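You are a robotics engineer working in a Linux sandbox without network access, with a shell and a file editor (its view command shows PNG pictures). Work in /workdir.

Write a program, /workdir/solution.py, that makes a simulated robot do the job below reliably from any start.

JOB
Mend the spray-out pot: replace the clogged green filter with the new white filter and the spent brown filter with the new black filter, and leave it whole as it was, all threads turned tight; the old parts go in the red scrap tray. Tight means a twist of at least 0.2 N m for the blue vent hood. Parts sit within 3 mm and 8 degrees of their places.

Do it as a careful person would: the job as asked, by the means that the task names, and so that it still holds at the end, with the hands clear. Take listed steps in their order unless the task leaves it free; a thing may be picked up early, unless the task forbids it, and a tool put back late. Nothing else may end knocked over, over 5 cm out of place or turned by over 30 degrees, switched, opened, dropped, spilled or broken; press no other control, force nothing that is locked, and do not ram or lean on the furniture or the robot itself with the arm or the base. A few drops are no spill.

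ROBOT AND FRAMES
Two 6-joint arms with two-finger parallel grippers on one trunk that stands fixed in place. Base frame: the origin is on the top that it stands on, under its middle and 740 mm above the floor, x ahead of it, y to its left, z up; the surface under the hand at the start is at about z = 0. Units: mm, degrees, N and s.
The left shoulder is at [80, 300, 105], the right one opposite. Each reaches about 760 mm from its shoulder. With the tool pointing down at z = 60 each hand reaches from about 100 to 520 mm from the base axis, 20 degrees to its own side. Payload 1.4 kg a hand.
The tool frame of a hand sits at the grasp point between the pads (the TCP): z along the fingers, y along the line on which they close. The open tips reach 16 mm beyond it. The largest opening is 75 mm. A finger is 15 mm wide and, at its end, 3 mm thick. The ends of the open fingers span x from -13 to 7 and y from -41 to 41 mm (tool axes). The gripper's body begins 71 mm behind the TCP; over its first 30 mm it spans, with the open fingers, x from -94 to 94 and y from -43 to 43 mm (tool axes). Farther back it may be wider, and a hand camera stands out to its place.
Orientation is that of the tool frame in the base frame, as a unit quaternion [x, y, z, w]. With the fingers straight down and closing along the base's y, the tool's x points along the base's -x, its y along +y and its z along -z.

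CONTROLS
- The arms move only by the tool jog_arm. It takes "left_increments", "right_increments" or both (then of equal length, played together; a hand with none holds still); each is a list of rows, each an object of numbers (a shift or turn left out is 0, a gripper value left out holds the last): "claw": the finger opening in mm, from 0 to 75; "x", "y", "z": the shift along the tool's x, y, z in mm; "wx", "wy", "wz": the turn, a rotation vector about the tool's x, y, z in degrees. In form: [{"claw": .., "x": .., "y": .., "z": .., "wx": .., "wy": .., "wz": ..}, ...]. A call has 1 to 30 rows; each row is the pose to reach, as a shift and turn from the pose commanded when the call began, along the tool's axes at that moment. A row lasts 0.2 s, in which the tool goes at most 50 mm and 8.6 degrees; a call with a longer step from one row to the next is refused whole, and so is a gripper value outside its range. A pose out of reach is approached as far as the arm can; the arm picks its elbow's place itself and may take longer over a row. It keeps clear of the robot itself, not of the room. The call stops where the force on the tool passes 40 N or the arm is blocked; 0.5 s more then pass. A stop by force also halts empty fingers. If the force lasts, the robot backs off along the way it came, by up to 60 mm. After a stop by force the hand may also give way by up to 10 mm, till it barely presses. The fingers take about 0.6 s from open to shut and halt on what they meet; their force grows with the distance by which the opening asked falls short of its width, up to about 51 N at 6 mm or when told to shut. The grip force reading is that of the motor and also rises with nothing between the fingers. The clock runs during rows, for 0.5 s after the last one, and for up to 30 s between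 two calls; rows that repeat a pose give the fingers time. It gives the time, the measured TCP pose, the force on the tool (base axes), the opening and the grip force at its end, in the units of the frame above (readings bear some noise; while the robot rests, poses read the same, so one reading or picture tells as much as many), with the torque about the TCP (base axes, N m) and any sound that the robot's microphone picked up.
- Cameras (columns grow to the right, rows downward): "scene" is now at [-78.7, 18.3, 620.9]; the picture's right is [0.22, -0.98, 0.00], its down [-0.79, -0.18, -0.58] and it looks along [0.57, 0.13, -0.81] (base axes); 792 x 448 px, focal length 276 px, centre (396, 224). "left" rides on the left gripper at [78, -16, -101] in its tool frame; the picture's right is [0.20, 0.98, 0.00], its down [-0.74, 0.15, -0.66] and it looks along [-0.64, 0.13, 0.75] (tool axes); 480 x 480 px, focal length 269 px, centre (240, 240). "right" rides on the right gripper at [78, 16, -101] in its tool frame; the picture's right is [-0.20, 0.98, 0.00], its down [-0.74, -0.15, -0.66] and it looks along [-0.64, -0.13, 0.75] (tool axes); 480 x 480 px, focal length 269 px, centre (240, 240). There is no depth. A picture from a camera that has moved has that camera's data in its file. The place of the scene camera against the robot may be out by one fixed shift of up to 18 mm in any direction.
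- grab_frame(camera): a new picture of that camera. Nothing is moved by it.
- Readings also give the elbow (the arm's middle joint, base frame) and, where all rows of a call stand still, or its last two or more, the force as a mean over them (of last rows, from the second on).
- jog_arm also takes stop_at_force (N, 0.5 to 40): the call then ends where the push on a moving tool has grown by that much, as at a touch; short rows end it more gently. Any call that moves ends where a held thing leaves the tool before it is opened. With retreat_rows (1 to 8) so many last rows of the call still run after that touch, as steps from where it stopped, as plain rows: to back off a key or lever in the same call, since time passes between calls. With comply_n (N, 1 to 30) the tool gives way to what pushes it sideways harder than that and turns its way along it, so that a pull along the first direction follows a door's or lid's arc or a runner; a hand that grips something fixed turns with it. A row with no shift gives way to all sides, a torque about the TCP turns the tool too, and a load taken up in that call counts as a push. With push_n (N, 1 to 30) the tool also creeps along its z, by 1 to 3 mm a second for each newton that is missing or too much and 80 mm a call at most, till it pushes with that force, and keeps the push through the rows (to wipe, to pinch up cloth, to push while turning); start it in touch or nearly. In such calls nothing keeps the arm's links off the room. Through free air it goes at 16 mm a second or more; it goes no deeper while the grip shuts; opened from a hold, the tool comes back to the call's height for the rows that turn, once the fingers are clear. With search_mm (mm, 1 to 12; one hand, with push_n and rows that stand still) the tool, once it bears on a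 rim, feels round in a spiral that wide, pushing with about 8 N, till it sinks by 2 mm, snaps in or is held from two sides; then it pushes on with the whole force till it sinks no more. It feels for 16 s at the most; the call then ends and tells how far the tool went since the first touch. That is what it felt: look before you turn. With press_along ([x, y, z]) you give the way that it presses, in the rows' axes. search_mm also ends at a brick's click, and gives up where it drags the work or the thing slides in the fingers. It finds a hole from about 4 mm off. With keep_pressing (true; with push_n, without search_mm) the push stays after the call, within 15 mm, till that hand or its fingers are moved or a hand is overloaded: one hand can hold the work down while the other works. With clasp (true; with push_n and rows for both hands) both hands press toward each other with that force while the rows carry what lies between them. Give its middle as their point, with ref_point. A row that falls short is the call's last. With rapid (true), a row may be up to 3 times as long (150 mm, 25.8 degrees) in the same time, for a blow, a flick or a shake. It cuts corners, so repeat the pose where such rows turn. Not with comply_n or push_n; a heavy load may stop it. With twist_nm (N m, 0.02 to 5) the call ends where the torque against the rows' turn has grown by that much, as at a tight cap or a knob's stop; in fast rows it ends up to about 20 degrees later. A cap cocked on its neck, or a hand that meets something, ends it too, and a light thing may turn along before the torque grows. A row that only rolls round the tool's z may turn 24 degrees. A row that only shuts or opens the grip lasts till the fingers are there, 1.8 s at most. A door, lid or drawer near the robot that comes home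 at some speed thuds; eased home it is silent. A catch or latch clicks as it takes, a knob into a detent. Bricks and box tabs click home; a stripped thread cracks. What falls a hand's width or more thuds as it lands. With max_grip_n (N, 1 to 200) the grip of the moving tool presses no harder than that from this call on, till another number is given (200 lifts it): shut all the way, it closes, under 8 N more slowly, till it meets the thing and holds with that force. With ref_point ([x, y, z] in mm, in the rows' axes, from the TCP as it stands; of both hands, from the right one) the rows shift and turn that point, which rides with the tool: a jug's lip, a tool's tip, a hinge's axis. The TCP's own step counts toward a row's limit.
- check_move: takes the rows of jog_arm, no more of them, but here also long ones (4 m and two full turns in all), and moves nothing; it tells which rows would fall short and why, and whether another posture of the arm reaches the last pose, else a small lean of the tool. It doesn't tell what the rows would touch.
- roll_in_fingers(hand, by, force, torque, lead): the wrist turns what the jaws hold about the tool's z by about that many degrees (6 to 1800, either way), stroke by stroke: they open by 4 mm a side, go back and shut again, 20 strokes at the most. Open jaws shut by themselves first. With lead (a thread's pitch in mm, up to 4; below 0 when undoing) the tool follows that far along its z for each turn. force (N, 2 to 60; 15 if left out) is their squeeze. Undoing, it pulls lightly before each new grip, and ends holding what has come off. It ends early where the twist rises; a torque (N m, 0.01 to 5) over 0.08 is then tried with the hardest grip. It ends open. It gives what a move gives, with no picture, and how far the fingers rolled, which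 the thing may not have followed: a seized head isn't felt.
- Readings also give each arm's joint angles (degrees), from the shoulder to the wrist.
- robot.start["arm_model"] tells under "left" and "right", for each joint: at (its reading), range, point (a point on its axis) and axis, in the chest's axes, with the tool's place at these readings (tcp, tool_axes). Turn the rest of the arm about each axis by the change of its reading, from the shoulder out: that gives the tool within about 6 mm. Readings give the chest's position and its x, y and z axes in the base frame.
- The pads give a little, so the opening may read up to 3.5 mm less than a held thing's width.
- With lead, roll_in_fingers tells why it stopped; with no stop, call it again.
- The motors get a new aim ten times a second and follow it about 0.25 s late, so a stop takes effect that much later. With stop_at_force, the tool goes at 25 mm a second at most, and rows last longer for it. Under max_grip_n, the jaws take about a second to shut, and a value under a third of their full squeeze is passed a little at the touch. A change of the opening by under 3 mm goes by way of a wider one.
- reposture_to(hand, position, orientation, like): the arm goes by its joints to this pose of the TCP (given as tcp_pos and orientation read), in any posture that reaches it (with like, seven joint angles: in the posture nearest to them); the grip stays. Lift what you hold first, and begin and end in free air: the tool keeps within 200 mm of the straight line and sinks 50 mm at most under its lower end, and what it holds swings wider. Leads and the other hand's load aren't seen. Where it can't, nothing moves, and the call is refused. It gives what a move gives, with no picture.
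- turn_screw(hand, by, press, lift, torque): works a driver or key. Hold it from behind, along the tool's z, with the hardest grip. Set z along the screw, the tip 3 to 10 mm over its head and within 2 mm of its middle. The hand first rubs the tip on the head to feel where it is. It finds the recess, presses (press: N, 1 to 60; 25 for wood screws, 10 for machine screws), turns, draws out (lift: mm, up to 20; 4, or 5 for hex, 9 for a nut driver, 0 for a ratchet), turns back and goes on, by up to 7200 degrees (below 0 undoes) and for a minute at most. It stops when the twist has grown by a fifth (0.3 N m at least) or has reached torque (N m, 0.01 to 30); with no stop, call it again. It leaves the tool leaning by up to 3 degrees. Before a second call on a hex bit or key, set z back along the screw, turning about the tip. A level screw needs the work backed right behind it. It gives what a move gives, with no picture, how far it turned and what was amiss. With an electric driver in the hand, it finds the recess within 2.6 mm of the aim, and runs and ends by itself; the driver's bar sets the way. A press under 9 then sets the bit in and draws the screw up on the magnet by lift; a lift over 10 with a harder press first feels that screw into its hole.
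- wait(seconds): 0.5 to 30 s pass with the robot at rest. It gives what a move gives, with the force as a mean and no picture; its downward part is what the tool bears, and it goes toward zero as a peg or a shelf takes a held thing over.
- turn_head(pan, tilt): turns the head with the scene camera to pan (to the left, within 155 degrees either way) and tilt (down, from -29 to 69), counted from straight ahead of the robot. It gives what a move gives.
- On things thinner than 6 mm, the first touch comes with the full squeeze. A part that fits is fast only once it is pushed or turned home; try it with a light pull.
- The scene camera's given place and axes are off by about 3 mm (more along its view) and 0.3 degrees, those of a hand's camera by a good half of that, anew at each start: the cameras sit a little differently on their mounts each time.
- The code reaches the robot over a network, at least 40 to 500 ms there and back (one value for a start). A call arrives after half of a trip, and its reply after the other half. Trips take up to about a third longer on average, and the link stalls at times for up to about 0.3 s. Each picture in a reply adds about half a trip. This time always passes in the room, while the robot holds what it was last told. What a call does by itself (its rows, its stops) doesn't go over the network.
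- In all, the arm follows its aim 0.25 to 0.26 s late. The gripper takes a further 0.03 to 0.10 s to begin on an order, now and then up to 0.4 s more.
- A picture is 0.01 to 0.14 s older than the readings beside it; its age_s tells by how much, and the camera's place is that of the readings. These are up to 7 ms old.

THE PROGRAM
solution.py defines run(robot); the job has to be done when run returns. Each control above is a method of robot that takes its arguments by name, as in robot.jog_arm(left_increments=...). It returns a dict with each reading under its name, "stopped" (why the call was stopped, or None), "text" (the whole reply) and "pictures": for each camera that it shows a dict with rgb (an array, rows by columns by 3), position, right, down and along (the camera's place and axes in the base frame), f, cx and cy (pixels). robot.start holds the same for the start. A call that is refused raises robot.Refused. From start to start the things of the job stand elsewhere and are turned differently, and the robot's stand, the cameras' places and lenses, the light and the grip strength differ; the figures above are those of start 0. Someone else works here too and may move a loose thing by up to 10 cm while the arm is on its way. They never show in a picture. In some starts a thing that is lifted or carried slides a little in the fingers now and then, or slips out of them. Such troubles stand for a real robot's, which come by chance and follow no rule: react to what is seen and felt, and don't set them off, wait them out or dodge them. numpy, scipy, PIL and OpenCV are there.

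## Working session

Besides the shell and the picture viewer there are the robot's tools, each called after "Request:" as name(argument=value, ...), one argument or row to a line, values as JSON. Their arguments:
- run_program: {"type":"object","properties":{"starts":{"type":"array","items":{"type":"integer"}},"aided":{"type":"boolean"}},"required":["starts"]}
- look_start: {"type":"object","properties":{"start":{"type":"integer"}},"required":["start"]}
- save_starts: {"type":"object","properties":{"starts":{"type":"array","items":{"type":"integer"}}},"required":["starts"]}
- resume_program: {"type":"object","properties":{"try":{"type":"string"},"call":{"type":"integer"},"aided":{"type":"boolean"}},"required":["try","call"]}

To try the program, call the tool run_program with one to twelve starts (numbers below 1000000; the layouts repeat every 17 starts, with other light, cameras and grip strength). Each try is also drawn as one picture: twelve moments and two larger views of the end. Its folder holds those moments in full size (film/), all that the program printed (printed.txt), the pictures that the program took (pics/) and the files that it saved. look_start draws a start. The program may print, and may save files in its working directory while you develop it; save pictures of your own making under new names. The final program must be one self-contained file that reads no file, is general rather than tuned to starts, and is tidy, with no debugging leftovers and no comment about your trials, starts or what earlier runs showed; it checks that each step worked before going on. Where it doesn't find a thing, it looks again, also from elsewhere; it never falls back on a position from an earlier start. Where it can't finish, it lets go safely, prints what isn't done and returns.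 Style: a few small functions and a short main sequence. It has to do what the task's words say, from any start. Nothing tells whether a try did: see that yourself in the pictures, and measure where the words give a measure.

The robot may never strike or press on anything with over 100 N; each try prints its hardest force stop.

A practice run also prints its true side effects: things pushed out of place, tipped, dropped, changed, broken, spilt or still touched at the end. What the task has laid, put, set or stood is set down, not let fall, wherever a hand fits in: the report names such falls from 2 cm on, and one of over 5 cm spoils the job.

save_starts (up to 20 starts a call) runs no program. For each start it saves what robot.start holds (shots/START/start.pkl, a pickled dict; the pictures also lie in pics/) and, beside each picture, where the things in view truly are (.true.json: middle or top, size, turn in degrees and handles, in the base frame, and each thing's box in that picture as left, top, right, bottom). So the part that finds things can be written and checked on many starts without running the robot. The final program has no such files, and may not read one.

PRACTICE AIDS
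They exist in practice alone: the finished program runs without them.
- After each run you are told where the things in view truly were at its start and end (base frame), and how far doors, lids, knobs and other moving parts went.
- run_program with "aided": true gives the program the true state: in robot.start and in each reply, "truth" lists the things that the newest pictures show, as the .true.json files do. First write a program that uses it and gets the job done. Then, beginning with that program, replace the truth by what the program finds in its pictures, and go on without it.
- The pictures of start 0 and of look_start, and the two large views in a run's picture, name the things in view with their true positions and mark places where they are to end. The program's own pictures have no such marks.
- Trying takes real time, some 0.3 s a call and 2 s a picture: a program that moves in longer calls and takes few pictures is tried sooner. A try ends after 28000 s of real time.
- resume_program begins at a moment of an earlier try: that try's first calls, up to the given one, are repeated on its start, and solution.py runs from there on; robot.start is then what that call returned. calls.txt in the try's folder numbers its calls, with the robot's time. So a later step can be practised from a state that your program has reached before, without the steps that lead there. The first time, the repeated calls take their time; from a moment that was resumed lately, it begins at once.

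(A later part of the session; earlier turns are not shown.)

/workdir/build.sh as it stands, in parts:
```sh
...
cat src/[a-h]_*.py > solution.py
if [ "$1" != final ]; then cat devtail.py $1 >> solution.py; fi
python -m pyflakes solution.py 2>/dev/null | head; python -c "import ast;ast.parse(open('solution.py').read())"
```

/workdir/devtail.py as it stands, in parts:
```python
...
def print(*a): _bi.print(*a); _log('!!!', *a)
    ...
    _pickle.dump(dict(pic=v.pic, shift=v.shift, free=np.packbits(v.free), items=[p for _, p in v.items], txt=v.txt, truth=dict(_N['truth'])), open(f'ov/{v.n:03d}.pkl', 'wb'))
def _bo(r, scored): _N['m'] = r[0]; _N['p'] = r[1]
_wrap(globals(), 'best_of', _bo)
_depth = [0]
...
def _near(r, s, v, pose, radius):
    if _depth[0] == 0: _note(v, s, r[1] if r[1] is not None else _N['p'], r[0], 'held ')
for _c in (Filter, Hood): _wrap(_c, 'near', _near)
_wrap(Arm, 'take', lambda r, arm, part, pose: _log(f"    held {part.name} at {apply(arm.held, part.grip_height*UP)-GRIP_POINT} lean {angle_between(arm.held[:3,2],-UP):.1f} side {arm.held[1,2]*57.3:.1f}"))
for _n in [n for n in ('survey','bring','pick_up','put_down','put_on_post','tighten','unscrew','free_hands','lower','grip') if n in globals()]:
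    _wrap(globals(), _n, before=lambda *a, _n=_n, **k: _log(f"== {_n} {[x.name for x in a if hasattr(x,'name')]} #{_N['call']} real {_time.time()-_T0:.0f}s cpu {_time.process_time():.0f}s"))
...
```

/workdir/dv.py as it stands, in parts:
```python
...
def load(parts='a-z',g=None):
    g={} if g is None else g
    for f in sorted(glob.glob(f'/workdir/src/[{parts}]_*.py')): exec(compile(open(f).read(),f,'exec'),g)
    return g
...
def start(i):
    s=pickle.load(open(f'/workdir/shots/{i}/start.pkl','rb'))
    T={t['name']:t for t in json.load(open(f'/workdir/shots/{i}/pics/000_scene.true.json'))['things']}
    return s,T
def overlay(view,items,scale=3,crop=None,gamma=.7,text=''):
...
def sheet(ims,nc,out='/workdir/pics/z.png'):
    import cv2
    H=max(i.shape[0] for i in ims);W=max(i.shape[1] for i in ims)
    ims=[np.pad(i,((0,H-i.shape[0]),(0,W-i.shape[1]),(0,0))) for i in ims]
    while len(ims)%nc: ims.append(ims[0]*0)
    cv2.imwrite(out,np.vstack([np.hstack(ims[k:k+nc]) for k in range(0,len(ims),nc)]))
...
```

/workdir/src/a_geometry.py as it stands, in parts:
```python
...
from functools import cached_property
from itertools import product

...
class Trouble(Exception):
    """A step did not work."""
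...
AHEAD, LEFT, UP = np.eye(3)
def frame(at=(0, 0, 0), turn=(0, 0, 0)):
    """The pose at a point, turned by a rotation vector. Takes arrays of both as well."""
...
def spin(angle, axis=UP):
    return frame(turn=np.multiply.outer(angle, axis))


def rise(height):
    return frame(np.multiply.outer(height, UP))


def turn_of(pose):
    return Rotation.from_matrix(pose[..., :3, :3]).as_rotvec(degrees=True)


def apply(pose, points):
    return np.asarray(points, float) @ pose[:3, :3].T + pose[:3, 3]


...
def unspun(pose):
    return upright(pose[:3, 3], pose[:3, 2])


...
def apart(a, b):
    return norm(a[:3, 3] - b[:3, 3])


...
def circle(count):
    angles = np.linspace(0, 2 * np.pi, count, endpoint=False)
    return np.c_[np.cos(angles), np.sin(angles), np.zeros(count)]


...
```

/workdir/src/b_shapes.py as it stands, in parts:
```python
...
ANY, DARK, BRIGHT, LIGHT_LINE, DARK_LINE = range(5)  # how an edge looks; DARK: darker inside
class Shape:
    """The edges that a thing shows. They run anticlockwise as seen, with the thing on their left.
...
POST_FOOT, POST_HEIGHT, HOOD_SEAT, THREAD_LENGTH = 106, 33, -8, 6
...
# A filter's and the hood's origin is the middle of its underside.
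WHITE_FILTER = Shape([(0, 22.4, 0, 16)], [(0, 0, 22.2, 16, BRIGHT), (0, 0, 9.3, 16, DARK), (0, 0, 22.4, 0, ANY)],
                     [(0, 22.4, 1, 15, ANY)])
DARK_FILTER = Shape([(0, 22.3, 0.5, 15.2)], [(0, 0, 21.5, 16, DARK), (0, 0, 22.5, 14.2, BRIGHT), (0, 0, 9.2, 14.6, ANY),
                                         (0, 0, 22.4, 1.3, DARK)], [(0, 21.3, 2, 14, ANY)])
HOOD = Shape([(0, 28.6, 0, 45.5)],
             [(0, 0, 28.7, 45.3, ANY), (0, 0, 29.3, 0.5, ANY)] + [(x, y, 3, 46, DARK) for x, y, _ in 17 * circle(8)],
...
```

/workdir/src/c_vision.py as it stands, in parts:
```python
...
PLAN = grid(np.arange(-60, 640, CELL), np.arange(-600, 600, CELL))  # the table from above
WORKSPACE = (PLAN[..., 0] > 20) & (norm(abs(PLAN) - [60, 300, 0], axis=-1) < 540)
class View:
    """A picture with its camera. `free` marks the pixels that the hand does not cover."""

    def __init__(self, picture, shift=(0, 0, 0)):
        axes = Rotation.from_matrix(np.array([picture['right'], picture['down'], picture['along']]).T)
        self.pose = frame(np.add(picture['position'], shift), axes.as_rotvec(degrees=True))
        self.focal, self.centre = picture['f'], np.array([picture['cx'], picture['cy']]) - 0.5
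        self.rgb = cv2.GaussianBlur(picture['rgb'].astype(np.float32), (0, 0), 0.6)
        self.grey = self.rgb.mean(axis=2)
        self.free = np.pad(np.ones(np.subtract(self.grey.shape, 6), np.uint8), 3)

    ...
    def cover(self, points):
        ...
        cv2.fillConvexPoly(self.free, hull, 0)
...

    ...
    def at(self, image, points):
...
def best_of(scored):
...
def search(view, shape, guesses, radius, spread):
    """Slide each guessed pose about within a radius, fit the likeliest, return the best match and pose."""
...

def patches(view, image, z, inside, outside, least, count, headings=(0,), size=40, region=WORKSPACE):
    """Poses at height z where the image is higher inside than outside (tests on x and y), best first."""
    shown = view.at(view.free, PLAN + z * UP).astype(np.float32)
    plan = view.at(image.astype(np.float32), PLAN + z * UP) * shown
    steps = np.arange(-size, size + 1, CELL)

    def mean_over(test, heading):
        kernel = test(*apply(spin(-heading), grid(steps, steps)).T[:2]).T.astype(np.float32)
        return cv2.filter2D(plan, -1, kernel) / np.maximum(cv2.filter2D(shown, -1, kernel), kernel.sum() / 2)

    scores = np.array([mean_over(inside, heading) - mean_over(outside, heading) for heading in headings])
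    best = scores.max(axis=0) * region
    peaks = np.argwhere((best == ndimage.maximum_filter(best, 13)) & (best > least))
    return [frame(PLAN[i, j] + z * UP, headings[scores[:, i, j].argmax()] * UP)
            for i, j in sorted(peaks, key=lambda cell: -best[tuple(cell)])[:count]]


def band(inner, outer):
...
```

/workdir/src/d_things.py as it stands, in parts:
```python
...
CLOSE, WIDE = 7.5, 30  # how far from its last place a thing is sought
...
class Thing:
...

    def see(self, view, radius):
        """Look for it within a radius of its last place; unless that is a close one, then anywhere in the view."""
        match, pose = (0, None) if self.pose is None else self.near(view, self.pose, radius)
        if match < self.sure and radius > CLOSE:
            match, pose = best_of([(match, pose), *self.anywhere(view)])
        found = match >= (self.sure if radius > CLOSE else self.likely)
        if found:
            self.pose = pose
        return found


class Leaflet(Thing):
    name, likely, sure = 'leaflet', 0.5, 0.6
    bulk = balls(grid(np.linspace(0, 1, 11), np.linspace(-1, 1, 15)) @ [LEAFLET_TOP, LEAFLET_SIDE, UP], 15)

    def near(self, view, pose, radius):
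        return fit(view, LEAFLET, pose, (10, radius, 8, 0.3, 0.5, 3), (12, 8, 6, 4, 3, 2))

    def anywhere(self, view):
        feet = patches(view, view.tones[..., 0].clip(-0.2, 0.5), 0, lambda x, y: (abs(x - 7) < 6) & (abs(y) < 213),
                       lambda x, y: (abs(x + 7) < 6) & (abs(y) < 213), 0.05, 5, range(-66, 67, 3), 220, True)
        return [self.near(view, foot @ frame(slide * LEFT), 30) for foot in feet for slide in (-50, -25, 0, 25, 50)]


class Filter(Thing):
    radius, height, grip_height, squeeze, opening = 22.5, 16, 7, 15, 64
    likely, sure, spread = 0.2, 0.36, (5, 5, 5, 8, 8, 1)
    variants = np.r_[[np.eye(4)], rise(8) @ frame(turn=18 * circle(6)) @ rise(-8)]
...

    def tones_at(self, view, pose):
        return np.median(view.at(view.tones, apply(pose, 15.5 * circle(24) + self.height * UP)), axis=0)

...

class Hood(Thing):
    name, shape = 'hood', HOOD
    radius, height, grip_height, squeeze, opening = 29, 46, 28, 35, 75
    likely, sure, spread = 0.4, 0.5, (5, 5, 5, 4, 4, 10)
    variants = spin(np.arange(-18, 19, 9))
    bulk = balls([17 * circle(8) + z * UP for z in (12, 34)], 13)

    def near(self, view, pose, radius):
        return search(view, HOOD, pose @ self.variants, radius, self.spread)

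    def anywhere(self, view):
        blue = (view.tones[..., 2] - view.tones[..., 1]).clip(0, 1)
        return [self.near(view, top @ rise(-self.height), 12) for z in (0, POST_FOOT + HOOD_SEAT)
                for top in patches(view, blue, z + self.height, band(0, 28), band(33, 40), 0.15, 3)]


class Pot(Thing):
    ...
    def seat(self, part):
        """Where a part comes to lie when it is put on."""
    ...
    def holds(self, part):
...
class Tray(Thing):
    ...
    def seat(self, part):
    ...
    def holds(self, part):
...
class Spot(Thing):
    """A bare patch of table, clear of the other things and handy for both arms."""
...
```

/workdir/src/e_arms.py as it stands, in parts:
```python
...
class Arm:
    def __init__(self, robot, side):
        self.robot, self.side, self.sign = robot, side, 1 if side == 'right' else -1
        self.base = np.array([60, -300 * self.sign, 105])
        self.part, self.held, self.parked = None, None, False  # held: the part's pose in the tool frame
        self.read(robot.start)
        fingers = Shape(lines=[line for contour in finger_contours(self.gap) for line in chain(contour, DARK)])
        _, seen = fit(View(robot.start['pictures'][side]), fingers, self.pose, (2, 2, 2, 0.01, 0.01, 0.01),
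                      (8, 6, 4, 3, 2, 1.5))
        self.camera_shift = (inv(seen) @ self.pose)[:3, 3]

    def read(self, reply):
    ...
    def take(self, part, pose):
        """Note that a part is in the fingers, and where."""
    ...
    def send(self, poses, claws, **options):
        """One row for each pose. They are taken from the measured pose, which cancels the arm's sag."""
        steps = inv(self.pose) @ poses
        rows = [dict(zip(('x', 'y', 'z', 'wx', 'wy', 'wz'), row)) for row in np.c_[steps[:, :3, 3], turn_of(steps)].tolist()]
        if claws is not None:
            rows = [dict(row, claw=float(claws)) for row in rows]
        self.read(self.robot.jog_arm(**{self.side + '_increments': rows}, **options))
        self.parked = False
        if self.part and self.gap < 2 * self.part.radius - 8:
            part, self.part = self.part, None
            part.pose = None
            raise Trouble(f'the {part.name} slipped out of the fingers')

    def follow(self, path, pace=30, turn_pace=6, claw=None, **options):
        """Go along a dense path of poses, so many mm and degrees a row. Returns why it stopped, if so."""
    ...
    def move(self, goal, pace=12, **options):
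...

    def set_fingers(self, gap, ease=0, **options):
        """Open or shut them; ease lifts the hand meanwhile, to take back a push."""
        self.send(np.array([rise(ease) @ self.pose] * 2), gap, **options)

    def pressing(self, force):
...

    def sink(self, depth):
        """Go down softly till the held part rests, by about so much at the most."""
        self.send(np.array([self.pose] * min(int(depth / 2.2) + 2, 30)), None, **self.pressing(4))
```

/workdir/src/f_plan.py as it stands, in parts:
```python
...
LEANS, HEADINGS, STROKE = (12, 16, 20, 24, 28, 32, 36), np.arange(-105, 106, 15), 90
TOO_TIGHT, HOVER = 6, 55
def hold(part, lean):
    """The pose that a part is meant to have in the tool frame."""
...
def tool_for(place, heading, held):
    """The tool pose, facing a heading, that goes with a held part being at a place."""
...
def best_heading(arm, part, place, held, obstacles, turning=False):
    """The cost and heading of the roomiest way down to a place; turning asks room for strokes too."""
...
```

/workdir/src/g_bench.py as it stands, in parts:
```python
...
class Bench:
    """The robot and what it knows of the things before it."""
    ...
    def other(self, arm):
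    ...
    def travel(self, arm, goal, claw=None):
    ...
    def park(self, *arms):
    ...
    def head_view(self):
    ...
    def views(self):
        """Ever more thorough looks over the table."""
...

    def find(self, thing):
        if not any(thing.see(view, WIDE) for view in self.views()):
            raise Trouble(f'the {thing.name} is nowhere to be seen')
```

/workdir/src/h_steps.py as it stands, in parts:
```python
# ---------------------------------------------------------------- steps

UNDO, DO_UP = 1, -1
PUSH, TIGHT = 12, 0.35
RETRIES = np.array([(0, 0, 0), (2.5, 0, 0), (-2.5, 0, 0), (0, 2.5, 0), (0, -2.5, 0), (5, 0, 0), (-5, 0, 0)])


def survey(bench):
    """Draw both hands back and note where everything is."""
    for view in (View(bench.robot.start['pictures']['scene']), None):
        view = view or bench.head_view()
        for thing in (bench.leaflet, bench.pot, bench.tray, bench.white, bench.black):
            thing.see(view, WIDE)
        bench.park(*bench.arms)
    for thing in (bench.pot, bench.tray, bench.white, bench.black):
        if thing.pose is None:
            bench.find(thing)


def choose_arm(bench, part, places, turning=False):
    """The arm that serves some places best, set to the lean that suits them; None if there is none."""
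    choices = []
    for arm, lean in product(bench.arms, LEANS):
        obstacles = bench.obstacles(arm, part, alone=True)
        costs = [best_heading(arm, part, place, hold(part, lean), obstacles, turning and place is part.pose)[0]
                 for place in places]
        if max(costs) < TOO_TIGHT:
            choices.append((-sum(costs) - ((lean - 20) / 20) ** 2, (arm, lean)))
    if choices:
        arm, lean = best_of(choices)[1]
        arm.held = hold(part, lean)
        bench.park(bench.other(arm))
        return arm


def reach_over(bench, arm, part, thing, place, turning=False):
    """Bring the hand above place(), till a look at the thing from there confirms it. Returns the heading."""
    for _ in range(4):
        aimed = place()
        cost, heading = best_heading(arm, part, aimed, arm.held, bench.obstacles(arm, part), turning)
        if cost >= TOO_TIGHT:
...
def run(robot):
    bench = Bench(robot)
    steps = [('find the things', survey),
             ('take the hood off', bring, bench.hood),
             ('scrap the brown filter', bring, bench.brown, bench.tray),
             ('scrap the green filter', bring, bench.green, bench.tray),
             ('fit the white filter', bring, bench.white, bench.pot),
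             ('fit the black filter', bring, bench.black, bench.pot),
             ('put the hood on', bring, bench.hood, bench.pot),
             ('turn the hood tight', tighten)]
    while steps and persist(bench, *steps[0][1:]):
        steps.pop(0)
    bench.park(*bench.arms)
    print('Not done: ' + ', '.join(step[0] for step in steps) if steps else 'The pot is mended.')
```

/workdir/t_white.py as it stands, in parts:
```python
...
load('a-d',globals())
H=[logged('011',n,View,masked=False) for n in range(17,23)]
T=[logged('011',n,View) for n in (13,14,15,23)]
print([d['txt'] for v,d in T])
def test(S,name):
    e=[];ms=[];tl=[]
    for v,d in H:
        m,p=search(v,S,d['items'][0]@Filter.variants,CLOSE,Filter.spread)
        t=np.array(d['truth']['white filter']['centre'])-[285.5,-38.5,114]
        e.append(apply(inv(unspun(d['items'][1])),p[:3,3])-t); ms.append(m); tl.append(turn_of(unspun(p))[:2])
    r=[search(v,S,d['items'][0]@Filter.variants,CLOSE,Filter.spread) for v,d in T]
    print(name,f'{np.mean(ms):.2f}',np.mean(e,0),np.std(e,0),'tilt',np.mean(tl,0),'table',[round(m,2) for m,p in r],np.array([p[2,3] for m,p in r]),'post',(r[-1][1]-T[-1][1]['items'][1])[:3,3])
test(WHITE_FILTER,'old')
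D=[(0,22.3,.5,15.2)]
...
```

View /workdir/pics/z.png

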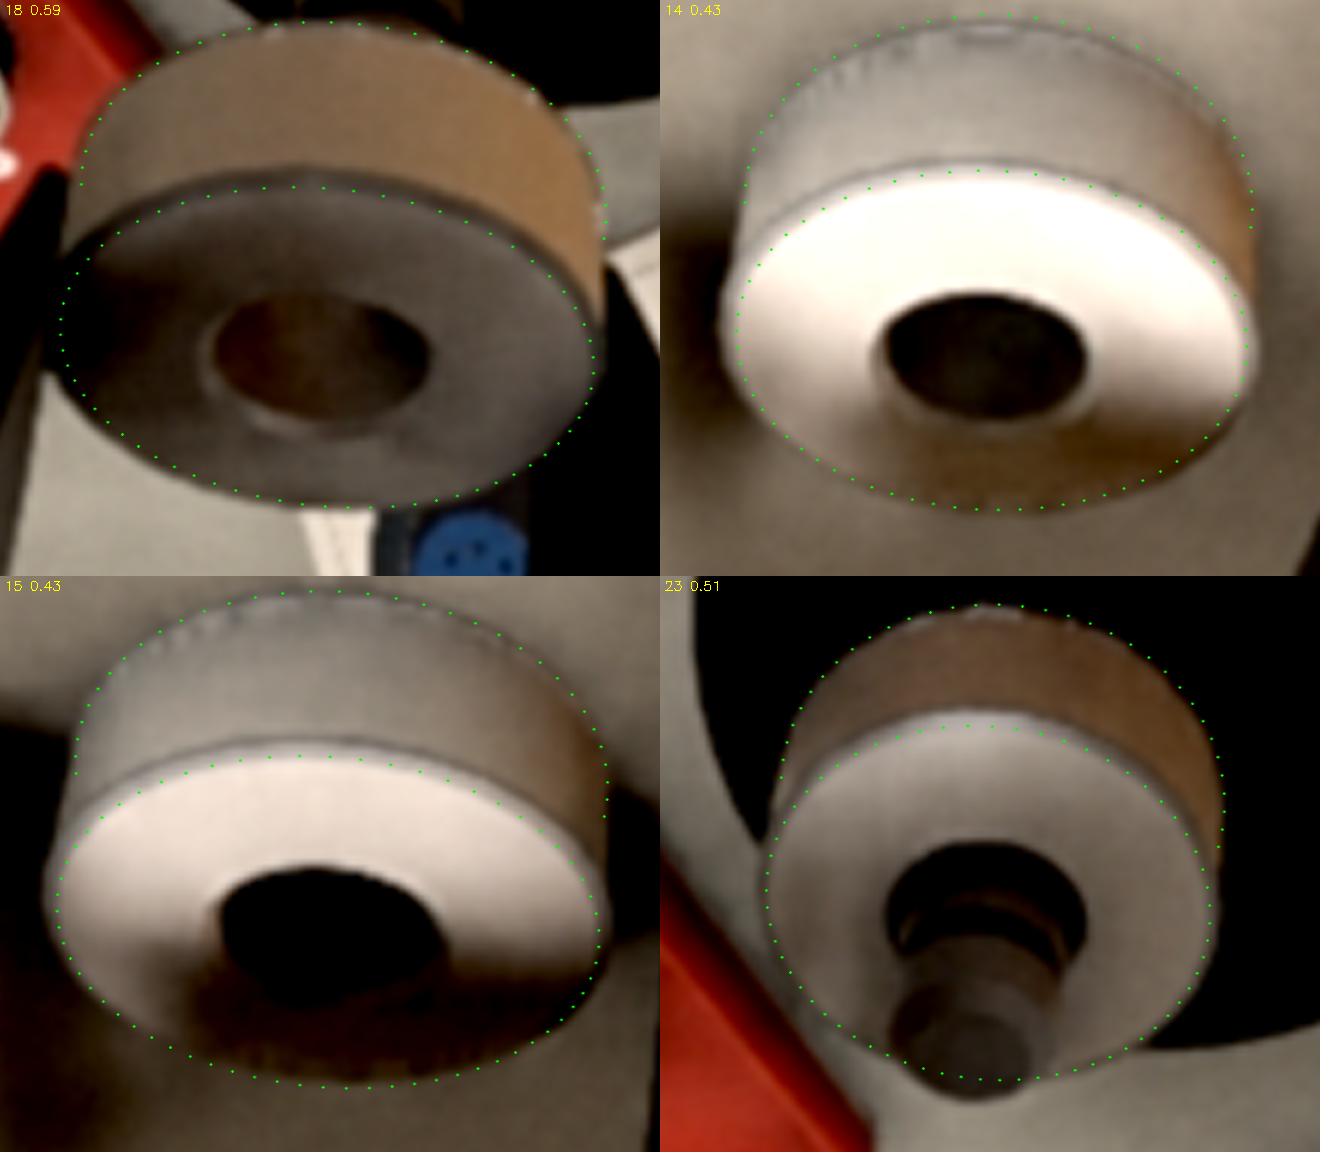

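```bash
cd /workdir && python - <<'EOF'
s=open('t_white.py').read()
s=s[:s.index("test(WHITE_FILTER,'old')")]+'''
D=[(0,22.2,.5,15.2)]
for r1,z1 in ((22.2,15.2),(22.4,14.9),(21.8,15.5)):
  for hr in (8.8,9.3):
    for bz in (0.3,1.3):
        test(Shape(D,[(0,0,r1,z1,ANY),(0,0,hr,14.9,DARK),(0,0,22.4,bz,ANY)],[(0,22,2,14,ANY)]),f'{r1} {hr} {bz}')
'''
open('t_white.py','w').write(s)
s=s.replace("range(17,23)","range(28,43,2)").replace("(13,14,15,23)","(24,25,26,43)").replace('white filter','black filter')
s=s[:s.index("D=[(0,22.2")]+'''
D=[(0,22.2,.5,15.2)]
test(DARK_FILTER,'nohole')
for hr in (8.8,9.3):
  for r1 in (21.3,21.6):
    for sr in (21.3,22):
        test(Shape(D,[(0,0,r1,16,DARK),(0,0,22.5,14.2,BRIGHT),(0,0,hr,14.9,ANY),(0,0,22.4,1.3,DARK)],[(0,sr,2,14,ANY)]),f'{r1} {hr} {sr}')
'''
open('t_black.py','w').write(s)
EOF
python t_white.py; python t_black.py
```

```text
['13 white 0.56 ', '14 white 0.46 ', '15 white 0.45 ', '23 white 0.44 pot 0.57 ']
22.2 8.8 0.3 0.68 [-0.6  0.1  0.2] [0.3 0.4 0.2] tilt [-6.4 -2.5] table [0.66, 0.51, 0.62, 0.53] [  3.9   5.4   4.3 116. ] post [-2.7  2.7  2.6]
22.2 8.8 1.3 0.70 [-1.5  1.3  1. ] [0.3 0.5 0.2] tilt [-5.8 -2.2] table [0.64, 0.54, 0.61, 0.56] [  4.3   5.3   4.8 116.6] post [-3.4  3.4  3.2]
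22.2 9.3 0.3 0.59 [-0.6 -0.1  0.1] [0.3 0.5 0.3] tilt [-6.4 -2.6] table [0.59, 0.46, 0.6, 0.58] [  4.5   5.    4.2 116.3] post [-2.9  2.8  2.8]
22.2 9.3 1.3 0.59 [-1.4  1.2  0.9] [0.4 0.7 0.4] tilt [-5.8 -2.3] table [0.56, 0.5, 0.54, 0.57] [  4.2   5.5   4.8 116.8] post [-3.5  3.5  3.4]
22.4 8.8 0.3 0.69 [-0.8  0.3  0.5] [0.2 0.4 0.3] tilt [-5.9 -2.1] table [0.61, 0.48, 0.56, 0.52] [  3.7   3.8   4.5 115.9] post [-2.8  2.7  2.4]
22.4 8.8 1.3 0.61 [-0.9  0.4  0.6] [0.5 0.8 0.3] tilt [-6.1 -2. ] table [0.58, 0.53, 0.53, 0.51] [  3.7   3.9   4.8 116.3] post [-3.2  3.2  2.9]
22.4 9.3 0.3 0.61 [-0.8  0.3  0.5] [0.2 0.5 0.3] tilt [-5.8 -2.2] table [0.6, 0.52, 0.58, 0.58] [  3.7   5.2   4.5 116.1] post [-2.9  2.8  2.7]
22.4 9.3 1.3 0.53 [-0.8  0.4  0.5] [0.4 0.4 0.4] tilt [-6.4 -2. ] table [0.55, 0.53, 0.56, 0.53] [  3.6   5.6   5.  116.7] post [-3.6  3.4  3.2]
21.8 8.8 0.3 0.60 [-1.   0.6  0.5] [0.3 0.4 0.2] tilt [-6.7 -3.2] table [0.62, 0.5, 0.57, 0.53] [  4.5   5.5   4.5 116.1] post [-2.5  2.7  2.6]
21.8 8.8 1.3 0.69 [-1.3  1.   0.7] [0.2 0.4 0.2] tilt [-6.4 -3.1] table [0.65, 0.54, 0.6, 0.55] [  5.    4.8   4.9 117.1] post [-3.5  3.4  3.7]
21.8 9.3 0.3 0.54 [-0.7  0.4  0.4] [0.8 1.  0.7] tilt [-6.4 -1.4] table [0.51, 0.48, 0.58, 0.56] [  4.2   4.8   4.2 116.7] post [-3.1  3.1  3.2]
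21.8 9.3 1.3 0.60 [-1.2  0.8  0.6] [0.3 0.5 0.3] tilt [-6.5 -3.2] table [0.52, 0.47, 0.57, 0.54] [  4.9   5.6   5.  116.9] post [-3.2  3.7  3.5]
['24 black 0.49 ', '25 black 0.53 ', '26 black 0.49 ', '43 black 0.54 pot 0.50 ']
nohole 0.71 [-0.7  0.2 -0.2] [0.3 0.4 0.4] tilt [-0.9  0.2] table [0.77, 0.8, 0.78, 0.65] [  5.8   6.6   6.2 127.7] post [ 0.6  1.  15.3]
21.3 8.8 21.3 0.60 [-0.7  0.3 -0.2] [0.3 0.4 0.4] tilt [-1.2 -0.1] table [0.7, 0.75, 0.73, 0.62] [  7.1   7.    6.8 128.3] post [ 0.5  1.3 15.9]
21.3 8.8 22 0.58 [-0.8  0.3 -0.1] [0.3 0.4 0.4] tilt [-1.1  0. ] table [0.69, 0.73, 0.7, 0.61] [  7.2   7.    6.8 128.3] post [ 0.5  1.3 15.9]
21.6 8.8 21.3 0.66 [-0.7  0.2 -0.3] [0.3 0.3 0.4] tilt [-0.8  0.3] table [0.71, 0.79, 0.79, 0.6] [  6.    6.4   6.1 127.6] post [ 0.6  1.1 15.2]
21.6 8.8 22 0.64 [-0.7  0.2 -0.3] [0.3 0.4 0.4] tilt [-0.8  0.3] table [0.69, 0.77, 0.76, 0.59] [  5.9   6.5   6.2 127.6] post [ 0.7  1.1 15.2]
21.3 9.3 21.3 0.58 [-0.7  0.3 -0.1] [0.3 0.4 0.4] tilt [-1.1  0.1] table [0.69, 0.7, 0.66, 0.62] [  7.1   7.    6.8 128.2] post [ 0.5  1.2 15.8]
21.3 9.3 22 0.57 [-1.   0.5  0.2] [0.4 0.5 0.5] tilt [-1.   0.3] table [0.68, 0.67, 0.63, 0.6] [  7.    7.1   6.9 128.2] post [ 0.5  1.2 15.8]
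21.6 9.3 21.3 0.64 [-0.7  0.2 -0.3] [0.3 0.3 0.4] tilt [-0.7  0.3] table [0.71, 0.76, 0.74, 0.59] [  5.3   6.3   6.  127.5] post [ 0.7  1.1 15.1]
21.6 9.3 22 0.63 [-0.8  0.2 -0.3] [0.3 0.4 0.4] tilt [-0.8  0.4] table [0.7, 0.73, 0.71, 0.58] [  5.8   6.4   6.  127.5] post [ 0.7  1.  15.1]
```

```bash
cd /workdir && python - <<'EOF'
def sub(p,old,new):
    s=open(p).read(); assert s.count(old)==1,(p,old,s.count(old)); open(p,'w').write(s.replace(old,new))
def span(p,a,b,new):
    s=open(p).read(); i=s.index(a); j=s.index(b,i) if b else len(s); open(p,'w').write(s[:i]+new+s[j:])
span('src/b_shapes.py','WHITE_FILTER =','HOOD = Shape','''FILTER_DRUMS = [(0, 22.2, 0.5, 15.2)]
WHITE_FILTER = Shape(FILTER_DRUMS, [(0, 0, 22.3, 15.1, ANY), (0, 0, 8.8, 14.9, DARK), (0, 0, 22.4, 0, ANY)],
                     [(0, 22, 2, 14, ANY)])
DARK_FILTER = Shape(FILTER_DRUMS, [(0, 0, 21.5, 16, DARK), (0, 0, 22.5, 14.2, BRIGHT), (0, 0, 8.8, 14.9, ANY),
                                   (0, 0, 22.4, 1.3, DARK)], [(0, 21.3, 2, 14, ANY)])
''')
sub('src/c_vision.py','''    """A picture with its camera. `free` marks the pixels that the hand does not cover."""
''','''    """A picture with its camera. free marks the pixels that the hand leaves clear, region the table to search."""
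    region = WORKSPACE
''')
sub('src/c_vision.py',"headings=(0,), size=40, region=WORKSPACE):","headings=(0,), size=40, region=None):")
sub('src/c_vision.py',"best = scores.max(axis=0) * region","best = scores.max(axis=0) * (region or view.region)")
span('src/d_things.py','    def see(self, view, radius):\n        """Look for it','class Leaflet','''    def has_colour(self, view, pose):
        return True

    def surest(self, view, matches):
        return best_of((match, pose) for match, pose in matches if match >= self.sure and self.has_colour(view, pose))

    def see(self, view, radius):
        """Look for it within a radius of its last place; unless that is a close one, then anywhere in the view."""
        match, pose = (0, None) if self.pose is None else self.near(view, self.pose, radius)
        if radius > CLOSE and not self.surest(view, [(match, pose)])[0]:
            match, pose = self.surest(view, self.anywhere(view))
        if match >= self.likely:
            self.pose = pose
        return match >= self.likely


''')
sub('src/d_things.py','''for slide in (-50, -25, 0, 25, 50)]
''','''for slide in (-50, -25, 0, 25, 50)]

    def table_in_front(self):
        x, y, _ = np.moveaxis(apply(inv(self.pose), PLAN), -1, 0)
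        return WORKSPACE & ((x < -15) | (abs(y) > 230 + x))
''')
span('src/d_things.py','    def tones_at(','class Hood','''    def tones_at(self, view, pose, radius=15.5):
        return np.median(view.at(view.tones, apply(pose, radius * circle(24) + 15.5 * UP)), axis=0)

    def has_colour(self, view, pose):
        """All filters have the same light rim, which tells black from white in shadow."""
        light, red, blue = self.tones_at(view, pose)
        dark = light < self.tones_at(view, pose, 22)[0] - 0.2
        plain, stained = max(abs(red), abs(blue)) < 0.25, blue < -0.25 and dark
        return {'white': plain and not dark and light > -0.8, 'black': plain and dark and light < -0.4,
                'green': stained and red <= 0.2, 'brown': stained and red > 0.2}[self.colour]

    def near(self, view, pose, radius):
        return search(view, self.shape, pose @ self.variants, radius, self.spread)

    def anywhere(self, view):
        light, _, blue = np.moveaxis(view.tones, -1, 0)
        if self.colour == 'white':
            tops = patches(view, light, 19, band(11, 19), lambda x, y: band(0, 7)(x, y) | band(26, 28)(x, y), 0.1, 10)
        else:
            lack = light if self.colour == 'black' else blue
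            tops = patches(view, -lack.clip(-1.2, 0), 19, band(11, 19), band(27, 36), 0.1, 20)
        return [self.near(view, top @ rise(-self.height), 5) for top in tops]


''')
sub('src/g_bench.py','''    def find(self, thing):
        if not any(thing.see(view, WIDE) for view in self.views()):
            raise Trouble(f'the {thing.name} is nowhere to be seen')
''','''    def sees(self, thing, view):
        """Seek a thing all over a view, but not among the leaflet's pictures."""
        if self.leaflet.pose is not None:
            view.region = self.leaflet.table_in_front()
        return thing.see(view, WIDE)

    def find(self, thing):
        if not any(self.sees(thing, view) for view in self.views()):
            thing.pose = None
            raise Trouble(f'the {thing.name} is nowhere to be seen')

    def locate(self, *things):
        """Find those things whose place is not known. A part that has fallen may have landed on the pot."""
        pot = self.pot
        for thing in (pot, *things):
            if thing.pose is None and thing in (pot, self.tray):
                self.find(thing)
            elif thing.pose is None:
                thing.pose = pot.seat(thing)
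                self.find(thing)
                if apart(thing.pose, pot.seat(thing)) < 40:
                    pot.parts.append(thing)
''')
span('src/e_arms.py','    def sink(',None,'''    def press(self, force, depth=0):
        """Sink softly, through about so much free air at the most, till the hand bears down with a force."""
        self.send(np.array([self.pose] * min(int(depth / 2.2) + 5, 30)), None, **self.pressing(force))

    def back_off(self):
        self.move(rise(np.clip(225 - self.pose[2, 3], 1, 55)) @ self.pose, 8)


''')
open('src/h_steps.py','w').write('''# ---------------------------------------------------------------- steps

UNDO, DO_UP = 1, -1
PUSH, TIGHT = 13, 0.35  # the push keeps the pot from turning along with the hood
RETRIES = np.array([(0, 0, 0), (0, 0, 0), (2.5, 0, 0), (-2.5, 0, 0), (0, 2.5, 0), (0, -2.5, 0)])


def survey(bench):
    """Draw both hands back and note where everything is."""
    for _ in range(2):
        view = bench.head_view()
        for thing in (bench.leaflet, bench.pot, bench.tray, bench.white, bench.black):
            bench.sees(thing, view)
        bench.park(*bench.arms)
    bench.locate(bench.tray, bench.white, bench.black)


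def choose_arm(bench, part, places, turning):
    """The arm that serves some places best, set to the lean that suits them; None if there is none."""
    choices = []
    for arm, lean in product(bench.arms, LEANS):
        obstacles = bench.obstacles(arm, part, alone=True)
        costs = [best_heading(arm, part, place, hold(part, lean), obstacles, turning and place is part.pose)[0]
                 for place in places]
        if max(costs) < TOO_TIGHT:
            choices.append((-sum(costs) - ((lean - 20) / 20) ** 2, (arm, lean)))
    if choices:
        arm, lean = best_of(choices)[1]
        arm.held = hold(part, lean)
        return arm


def reach_over(bench, arm, part, thing, place, turning=False):
    """Bring the hand above place(), till a look at the thing from there confirms it. Returns the heading."""
    for _ in range(4):
        bench.park(bench.other(arm))
        aimed = place()
        cost, heading = best_heading(arm, part, aimed, arm.held, bench.obstacles(arm, part), turning)
        if cost >= TOO_TIGHT:
            break
        bench.travel(arm, rise(HOVER + 10) @ tool_for(aimed, heading, arm.held), None if arm.part else part.opening)
        if not bench.sees(thing, arm.view()):
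            bench.find(thing)
        elif apart(aimed, place()) < 35:
            return heading
    raise Trouble(f'the {arm.side} hand cannot get at the {thing.name}')


def close_in(arm, thing, place, heading, height, tolerance):
    """Move and look by turns, till the hand is truly so high above place()."""
    for _ in range(3):
        aimed = place()
        stopped = arm.move(tool_for(aimed @ rise(height), heading, arm.held))
        if stopped or not thing.see(arm.view(), CLOSE) or apart(aimed, place()) > 15:
            raise Trouble(f'the {thing.name} is not where it was')
        if apart(arm.pose, tool_for(place() @ rise(height), heading, arm.held)) < tolerance:
            return


def get_at(bench, part, *places):
    """Set open fingers round a part, with an arm that also serves some places. Returns arm and heading."""
    source = bench.pot if bench.pot.holds(part) else part
    screwed = source is bench.pot and part is bench.hood
    arm = choose_arm(bench, part, [part.pose, *places], screwed) or choose_arm(bench, part, [part.pose], screwed)
    if not arm:
        raise Trouble(f'neither hand can get at the {part.name}')
    heading = reach_over(bench, arm, part, source, lambda: part.pose, screwed)
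    close_in(arm, source, lambda: part.pose, heading, 20, 6)
    close_in(arm, source, lambda: part.pose, heading, 0, 3)
    return arm, heading


def grip(arm, part):
    arm.set_fingers(0, max_grip_n=part.squeeze)
    if abs(arm.gap - 2 * part.radius + 1) > 5:
        raise Trouble(f'the fingers did not close on the {part.name}')


def let_go(arm, opening=75):
    arm.part = None
    arm.set_fingers(opening, 3)
    arm.back_off()


def strokes(bench, arm, heading, way):
    """Grip the hood again and again, and yield the path of each stroke."""
    hood, angles = bench.hood, heading + way * STROKE * np.array([0, 0.5, -0.5])
    seen = []
    for before, angle in zip([heading, *angles], angles):
        arm.follow(tool_for(hood.pose, np.linspace(before, angle, 100), arm.held))
        if not hood.see(arm.view(), CLOSE):
            raise Trouble('the hood is not where it was')
        seen.append([*hood.pose[:3, 3], *turn_of(unspun(hood.pose))])
    # The hood seems to move as the hand goes round it, so the stroke follows a curve through the three looks.
    sweep = np.linspace(angles[2], angles[1], 101)
    curve = np.vander(sweep, 3) @ np.polyfit(angles, seen, 2)
    path = frame(curve[:, :3], curve[:, 3:]) @ spin(sweep) @ inv(arm.held)
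    while True:
        close_in(arm, hood, lambda: hood.pose, sweep[0], 0, 2.5)
        path = frame(tool_for(hood.pose, sweep[0], arm.held)[:3, 3] - path[0, :3, 3]) @ path
        grip(arm, hood)
        yield path
        arm.set_fingers(hood.opening, 6 if arm.bearing else 0)
        arm.follow(path[norm(path[:, :3, :3] - arm.pose[:3, :3], axis=(1, 2)).argmin() + 1::-1])


def turn_pressing(arm, path, **options):
    arm.press(PUSH)
    return arm.follow(path, turn_pace=4, **arm.pressing(PUSH), **options)


def unscrew(bench, arm, heading):
    """Turn the hood back by well over its two turns, and lift it a little to see that the pot stays."""
    pot, hood = bench.pot, bench.hood
    paths = strokes(bench, arm, heading, UNDO)
    turn_pressing(arm, next(paths))
    for _ in range(8):
        arm.follow(next(paths))
    arm.follow(next(paths)[:51])
    pot.see(arm.view(), CLOSE)
    stood = pot.pose
    pot.parts.remove(hood)
    arm.take(hood, arm.pose @ arm.held)
    arm.move(rise(25) @ arm.pose, 5)
    if not pot.see(arm.view(), CLOSE) or apart(pot.pose, stood) > 12:
        arm.press(4, 25)
        arm.part = None
        pot.parts.append(hood)
        raise Trouble('the hood is still on its thread')


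def pick_up(bench, part, goal):
    pot = bench.pot
    arm, heading = get_at(bench, part, goal.seat(part))
    if pot.holds(part) and part is bench.hood:
        unscrew(bench, arm, heading)
    else:
        grip(arm, part)
        arm.take(part, arm.pose @ arm.held)
        if pot.holds(part):
            pot.parts.remove(part)
    arm.back_off()
    return arm


def put_on_post(bench, arm, part, heading):
    """Aim from just above the post and let the part sink; if it catches, lift it and aim again."""
    pot = bench.pot
    top = POST_HEIGHT - (pot.seat(part) - pot.pose)[2, 3]
    for offset in apply(spin(heading), RETRIES):
        def place():
            return frame(offset) @ pot.seat(part)

        close_in(arm, pot, place, heading, top + 20, 8)
        close_in(arm, pot, place, heading, top + 9, 4)
        arm.move(tool_for(place() @ rise(top + 4), heading, arm.held))
        arm.press(4, top + 4)
        if (arm.pose @ arm.held)[2, 3] < pot.seat(part)[2, 3] + 6:
            return pot.parts.append(part)
    raise Trouble(f'the {part.name} does not go onto the pot')


def put_down(bench, arm, goal):
    part = arm.part
    heading = reach_over(bench, arm, part, goal, lambda: goal.seat(part))
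    if goal is bench.pot:
        put_on_post(bench, arm, part, heading)
    else:
        arm.move(rise(30) @ tool_for(frame(goal.seat(part)[:3, 3]), heading, arm.held))
        arm.press(4, 50)
    part.pose = arm.pose @ arm.held
    let_go(arm, part.opening)
    view = arm.view()
    if not (part.see(view, CLOSE) and goal.see(view, CLOSE) and goal.holds(part)):
        bench.lose(part)
        raise Trouble(f'the {part.name} has not stayed in its place')


def bring(bench, part, goal=None):
    """Take a part to the pot, the tray, or else a free spot on the table."""
    bench.locate(part, goal or part)
    goal = goal or bench.free_spot()
    if not goal.holds(part):
        put_down(bench, pick_up(bench, part, goal), goal)


def screw_on(bench):
    """Put the hood on, and turn it till two strokes in a row meet the twist and it is seen to be down."""
    hood, pot = bench.hood, bench.pot
    bring(bench, hood, pot)
    arm, heading = get_at(bench, hood)
    stops = 0
    for path in islice(strokes(bench, arm, heading, DO_UP), 13):
        stops = stops + 1 if turn_pressing(arm, path, twist_nm=TIGHT) else 0
        if stops == 2:
            break
    let_go(arm)
    if not pot.see(arm.view(), CLOSE):
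        raise Trouble('the pot is not where it was')
    if stops < 2 or (hood.pose - pot.pose)[2, 3] > HOOD_SEAT + 3:
        bring(bench, hood)
        raise Trouble('the hood does not run down its thread')


def free_hands(bench):
    """Set down what a hand holds, and get the fingers clear."""
    for arm in bench.arms:
        if arm.part:
            arm.back_off()
            put_down(bench, arm, bench.free_spot())
        elif not arm.parked:
            let_go(arm)
    bench.park(*bench.arms)


def persist(bench, step, *arguments):
    for attempt in range(6):
        try:
            if attempt:
                free_hands(bench)
            step(bench, *arguments)
            return True
        except (Trouble, bench.robot.Refused) as trouble:
            print(trouble)
    return False


def run(robot):
    bench = Bench(robot)
    steps = [('find the things', survey),
             ('take the hood off', bring, bench.hood),
             ('scrap the brown filter', bring, bench.brown, bench.tray),
             ('scrap the green filter', bring, bench.green, bench.tray),
             ('fit the white filter', bring, bench.white, bench.pot),
             ('fit the black filter', bring, bench.black, bench.pot),
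             ('screw the hood on tight', screw_on)]
    while steps and persist(bench, *steps[0][1:]):
        steps.pop(0)
    persist(bench, free_hands)
    print('Not done: ' + ', '.join(step[0] for step in steps) if steps else 'The pot is mended.')
''')
sub('src/a_geometry.py','from itertools import product','from itertools import islice, product')
s=open('src/g_bench.py').read().rstrip('\n')+'''

    def lose(self, part):
        part.pose = None
        if self.pot.holds(part):
            self.pot.parts.remove(part)

    def free_spot(self):
        return Spot(self.head_view(), [thing for thing in (self.pot, self.hood, self.white, self.black)
                                       if thing.pose is not None])


'''
open('src/g_bench.py','w').write(s)
sub('src/e_arms.py',"        self.parked = False\n","        self.parked, self.bearing = False, 'push_n' in options and not self.reply['stopped']\n")
sub('src/e_arms.py',"        self.part, self.held, self.parked = None, None, False  # held: the part's pose in the tool frame\n","        self.part, self.held = None, None  # what it holds, and the pose of that in the tool frame\n        self.parked, self.bearing = False, False\n")
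sub('src/e_arms.py','''    def set_fingers(self, gap, ease=0, **options):
        """Open or shut them; ease lifts the hand meanwhile, to take back a push."""
        self.send(np.array([rise(ease) @ self.pose] * 2), gap, **options)''','''    def set_fingers(self, gap, **options):
        """Open or shut them. A push is taken back meanwhile, or the soft arm would drop."""
        self.send(np.array([rise(4 * self.bearing) @ self.pose] * 2), gap, **options)''')
sub('src/h_steps.py',"arm.set_fingers(opening, 3)","arm.set_fingers(opening)")
sub('src/h_steps.py',"arm.set_fingers(hood.opening, 6 if arm.bearing else 0)","arm.set_fingers(hood.opening)")
s=open('devtail.py').read()
s=s.replace("'tighten','unscrew','free_hands','lower','grip'","'screw_on','unscrew','free_hands'").replace("""e += f" tones {np.round(100*th.tones_at(v,pose))}\"""","""e += f" tones {np.round(100*th.tones_at(v,pose))} rim {100*th.tones_at(v,pose,22)[0]:.0f}\"""")
s=s.replace("def _bo(r, scored): _N['m'] = r[0]; _N['p'] = r[1]","def _bo(r, scored):\n    if isinstance(r[1], np.ndarray): _N['m'] = r[0]; _N['p'] = r[1]")
s=s.replace("    if _depth[0] == 0: _note","    if _depth[0] == 0 and r[1] is not None: _note")
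open('devtail.py','w').write(s)
EOF
./build.sh; cat t_scene.py
```

```text
from dv import *
load('a-d',globals())
for i in map(int,sys.argv[1:]):
    s,T=start(i); v=View(s['pictures']['scene']); o=f'{i:2d}'
    def two(L): return sorted(L,key=lambda e:-e[0])
    t0=time.time(); tr=T['red scrap tray']; t=Tray(); 
    if t.see(v,30): p=t.pose; o+=f" tray {p[:2,3]-tr['centre'][:2]} {(heading_of(p[:,0])-tr['yaw']+90)%180-90:.0f}"
    o+=' %.1fs'%(time.time()-t0); t0=time.time()
    lf=T['spray-out pot leaflet']; m,p=best_of(Leaflet().anywhere(v))
    o+=f" leaf {m:.2f} {apply(p,[96,0,0])-np.r_[lf['centre'][:2],0]} {(heading_of(p[:,0])-lf['yaw']-90):.0f}"
    o+=' %.1fs'%(time.time()-t0); t0=time.time()
    h=T['blue vent hood']; L=two(Pot([Hood()]).anywhere(v))
    m,p=L[0]; o+=f" pot {m:.2f} {apply(p,[0,0,15])-h['centre']} {(heading_of(p[:,0])-T['spray-out pot']['yaw']+180)%360-180:.0f} next {[round(a,2) for a,q in L if apart(p,q)>8][:1]}"
    print(o,'%.1fs'%(time.time()-t0))
    for n in ('white','black'):
        c=T.get(n+' filter',{}).get('centre',[0,0,0]); F=Filter(n); t0=time.time()
        print('     ',n,' | '.join(f"{m:.2f} {np.round(apply(p,[0,0,8])-c).astype(int)} {np.round(100*F.tones_at(v,p)).astype(int)}" for m,p in two(F.anywhere(v))[:3]),'%.1fs'%(time.time()-t0))
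```

```bash
cd /workdir && cat > t_scene2.py <<'EOF'
from dv import *
load('a-d',globals())
for i in map(int,sys.argv[1:]):
    s,T=start(i); v=View(s['pictures']['scene']); o=f'{i:2d}'
    L=Leaflet()
    if L.see(v,30): v.region=L.table_in_front()
    else: o+=' NOLEAF'
    for n in ('white','black'):
        c=T.get(n+' filter',{}).get('centre'); F=Filter(n)
        R=sorted([(m,p) for m,p in F.anywhere(v) if m],key=lambda e:-e[0])
        tr=[(m,p) for m,p in R if c and norm((apply(p,[0,0,8])-c)[:2])<25]; fa=[m for m,p in R if (not c or norm((apply(p,[0,0,8])-c)[:2])>=25) and F.has_colour(v,p)]
        if tr: m,p=tr[0]; o+=f" | {n[0]} {m:.2f} {'' if F.has_colour(v,p) else 'COL'} {100*F.tones_at(v,p)[0]:.0f}/{100*F.tones_at(v,p,22)[0]:.0f} z{apply(p,[0,0,8])[2]-c[2]:.0f}"
        else: o+=f" | {n[0]} {'MISS' if c else 'hid'}"
        o+=f" f{fa[0]:.2f}" if fa else ''
    print(o,flush=True)
EOF
(python t_scene2.py $(seq 0 16) > o1.txt &  python t_scene2.py $(seq 17 32) > o2.txt; wait); paste -d'\n' o1.txt o2.txt
```

```text
 0 | w 0.77  24/-7 z1 f0.34 | b 0.61  -88/-31 z-3 f0.29
17 | w 0.77  31/-0 z1 f0.30 | b 0.64  -89/-32 z0 f0.27
 1 | w 0.86  50/24 z1 f0.31 | b 0.61  -117/-73 z10 f0.26
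18 | w 0.78  50/25 z0 f0.32 | b 0.56  -109/-41 z7 f0.23
 2 | w 0.80  -8/-25 z0 f0.24 | b 0.57  -122/-55 z-7 f0.26
19 | w 0.73  1/-20 z-1 f0.21 | b 0.55  -120/-61 z-7 f0.26
 3 | w 0.84  37/12 z-4 f0.26 | b 0.57  -83/-21 z6 f0.27
20 | w 0.87  40/16 z-5 f0.29 | b 0.57  -84/-24 z6 f0.29
 4 | w 0.87  53/32 z4 f0.27 | b 0.56  -90/-25 z7 f0.25
21 | w 0.89  53/30 z3 f0.32 | b 0.57  -94/-25 z6 f0.27
 5 | w 0.89  50/28 z3 f0.40 | b 0.56  -95/-50 z7 f0.24
22 | w 0.87  53/32 z4 f0.36 | b 0.62  -88/-27 z8 f0.22
 6 | w 0.78  42/19 z-0 f0.24 | b 0.56  -105/-42 z6 f0.23
23 | w 0.85  49/19 z-3 f0.53 | b 0.57  -86/-28 z6 f0.25
 7 | w 0.84  42/21 z-2 f0.24 | b 0.58  -87/-28 z6 f0.30
24 | w 0.80  43/23 z-1 f0.27 | b 0.59  -86/-24 z7 f0.30
 8 | w 0.75  -6/-25 z2 f0.29 | b 0.56  -83/-25 z-1 f0.24
25 | w 0.75  -3/-28 z1 f0.33 | b 0.56  -82/-25 z-0 f0.27
 9 | w 0.84  52/33 z-3 f0.31 | b 0.52  -80/-14 z-0 f0.24
26 | w 0.83  49/29 z-4 f0.27 | b 0.54  -82/-32 z-0 f0.27
10 | w 0.89  49/26 z1 f0.34 | b 0.61  -84/-27 z-1 f0.26
27 | w 0.88  47/26 z3 f0.26 | b 0.59  -85/-30 z-2 f0.29
11 | w 0.77  51/30 z1 f0.31 | b 0.54  -86/-28 z-3 f0.28
28 | w 0.80  50/27 z1 f0.32 | b 0.50  -82/-20 z-3 f0.28
12 | w 0.76  48/26 z-8 f0.36 | b 0.54  -84/-24 z5 f0.31
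29 | w MISS f0.72 | b 0.48  -78/-15 z4 f0.23
13 | w 0.69  -8/-36 z1 f0.33 | b 0.58  -81/-15 z5 f0.31
30 | w 0.64  -3/-33 z0 f0.38 | b 0.52  -83/-16 z5 f0.27
14 | w 0.74  31/5 z1 f0.41 | b hid f0.27
31 | w 0.73  7/-19 z1 f0.28 | b hid f0.25
15 | w 0.89  46/22 z2 f0.33 | b 0.58  -82/-35 z8 f0.30
32 | w 0.88  42/20 z2 f0.25 | b 0.53  -81/-19 z7 f0.27
16 | w 0.86  58/35 z-5 f0.32 | b 0.57  -89/-32 z-2 f0.25
```

```bash
cd /workdir && cat > t_tmp.py <<'EOF'
from dv import *
load('a-d',globals())
ims=[]
for i in (29,23,14,5):
    s,T=start(i); v=View(s['pictures']['scene']); L=Leaflet(); L.see(v,30); v.region=L.table_in_front(); F=Filter('white')
    R=sorted([(m,p) for m,p in F.anywhere(v) if m and F.has_colour(v,p)],key=lambda e:-e[0])[:2]
    print(i,T['white filter']['centre'],[(round(m,2),p[:3,3]) for m,p in R])
    ims.append(overlay(v,[(F.shape,p) for m,p in R],2,(150,120,650,360),text=str(i)))
sheet(ims,2)
EOF
python t_tmp.py
```

```text
29 [308.0, 275.0, 17.0] [(0.72, array([329. , 297. ,   1.8])), (0.23, array([144.4, 438.7,   5.5]))]
23 [199.0, 104.0, 13.0] [(0.85, array([208.3, 107.8,   2.8])), (0.53, array([ 31.4, 356.6,   5.5]))]
14 [409.0, 372.0, 8.0] [(0.74, array([411.1, 384.6,   0.6])), (0.41, array([454.1,  75.7,   6.8]))]
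5 [180.0, 22.0, 8.0] [(0.89, array([183.2,  18.2,   2.6])), (0.4, array([449.8, -11. ,   5. ]))]
```

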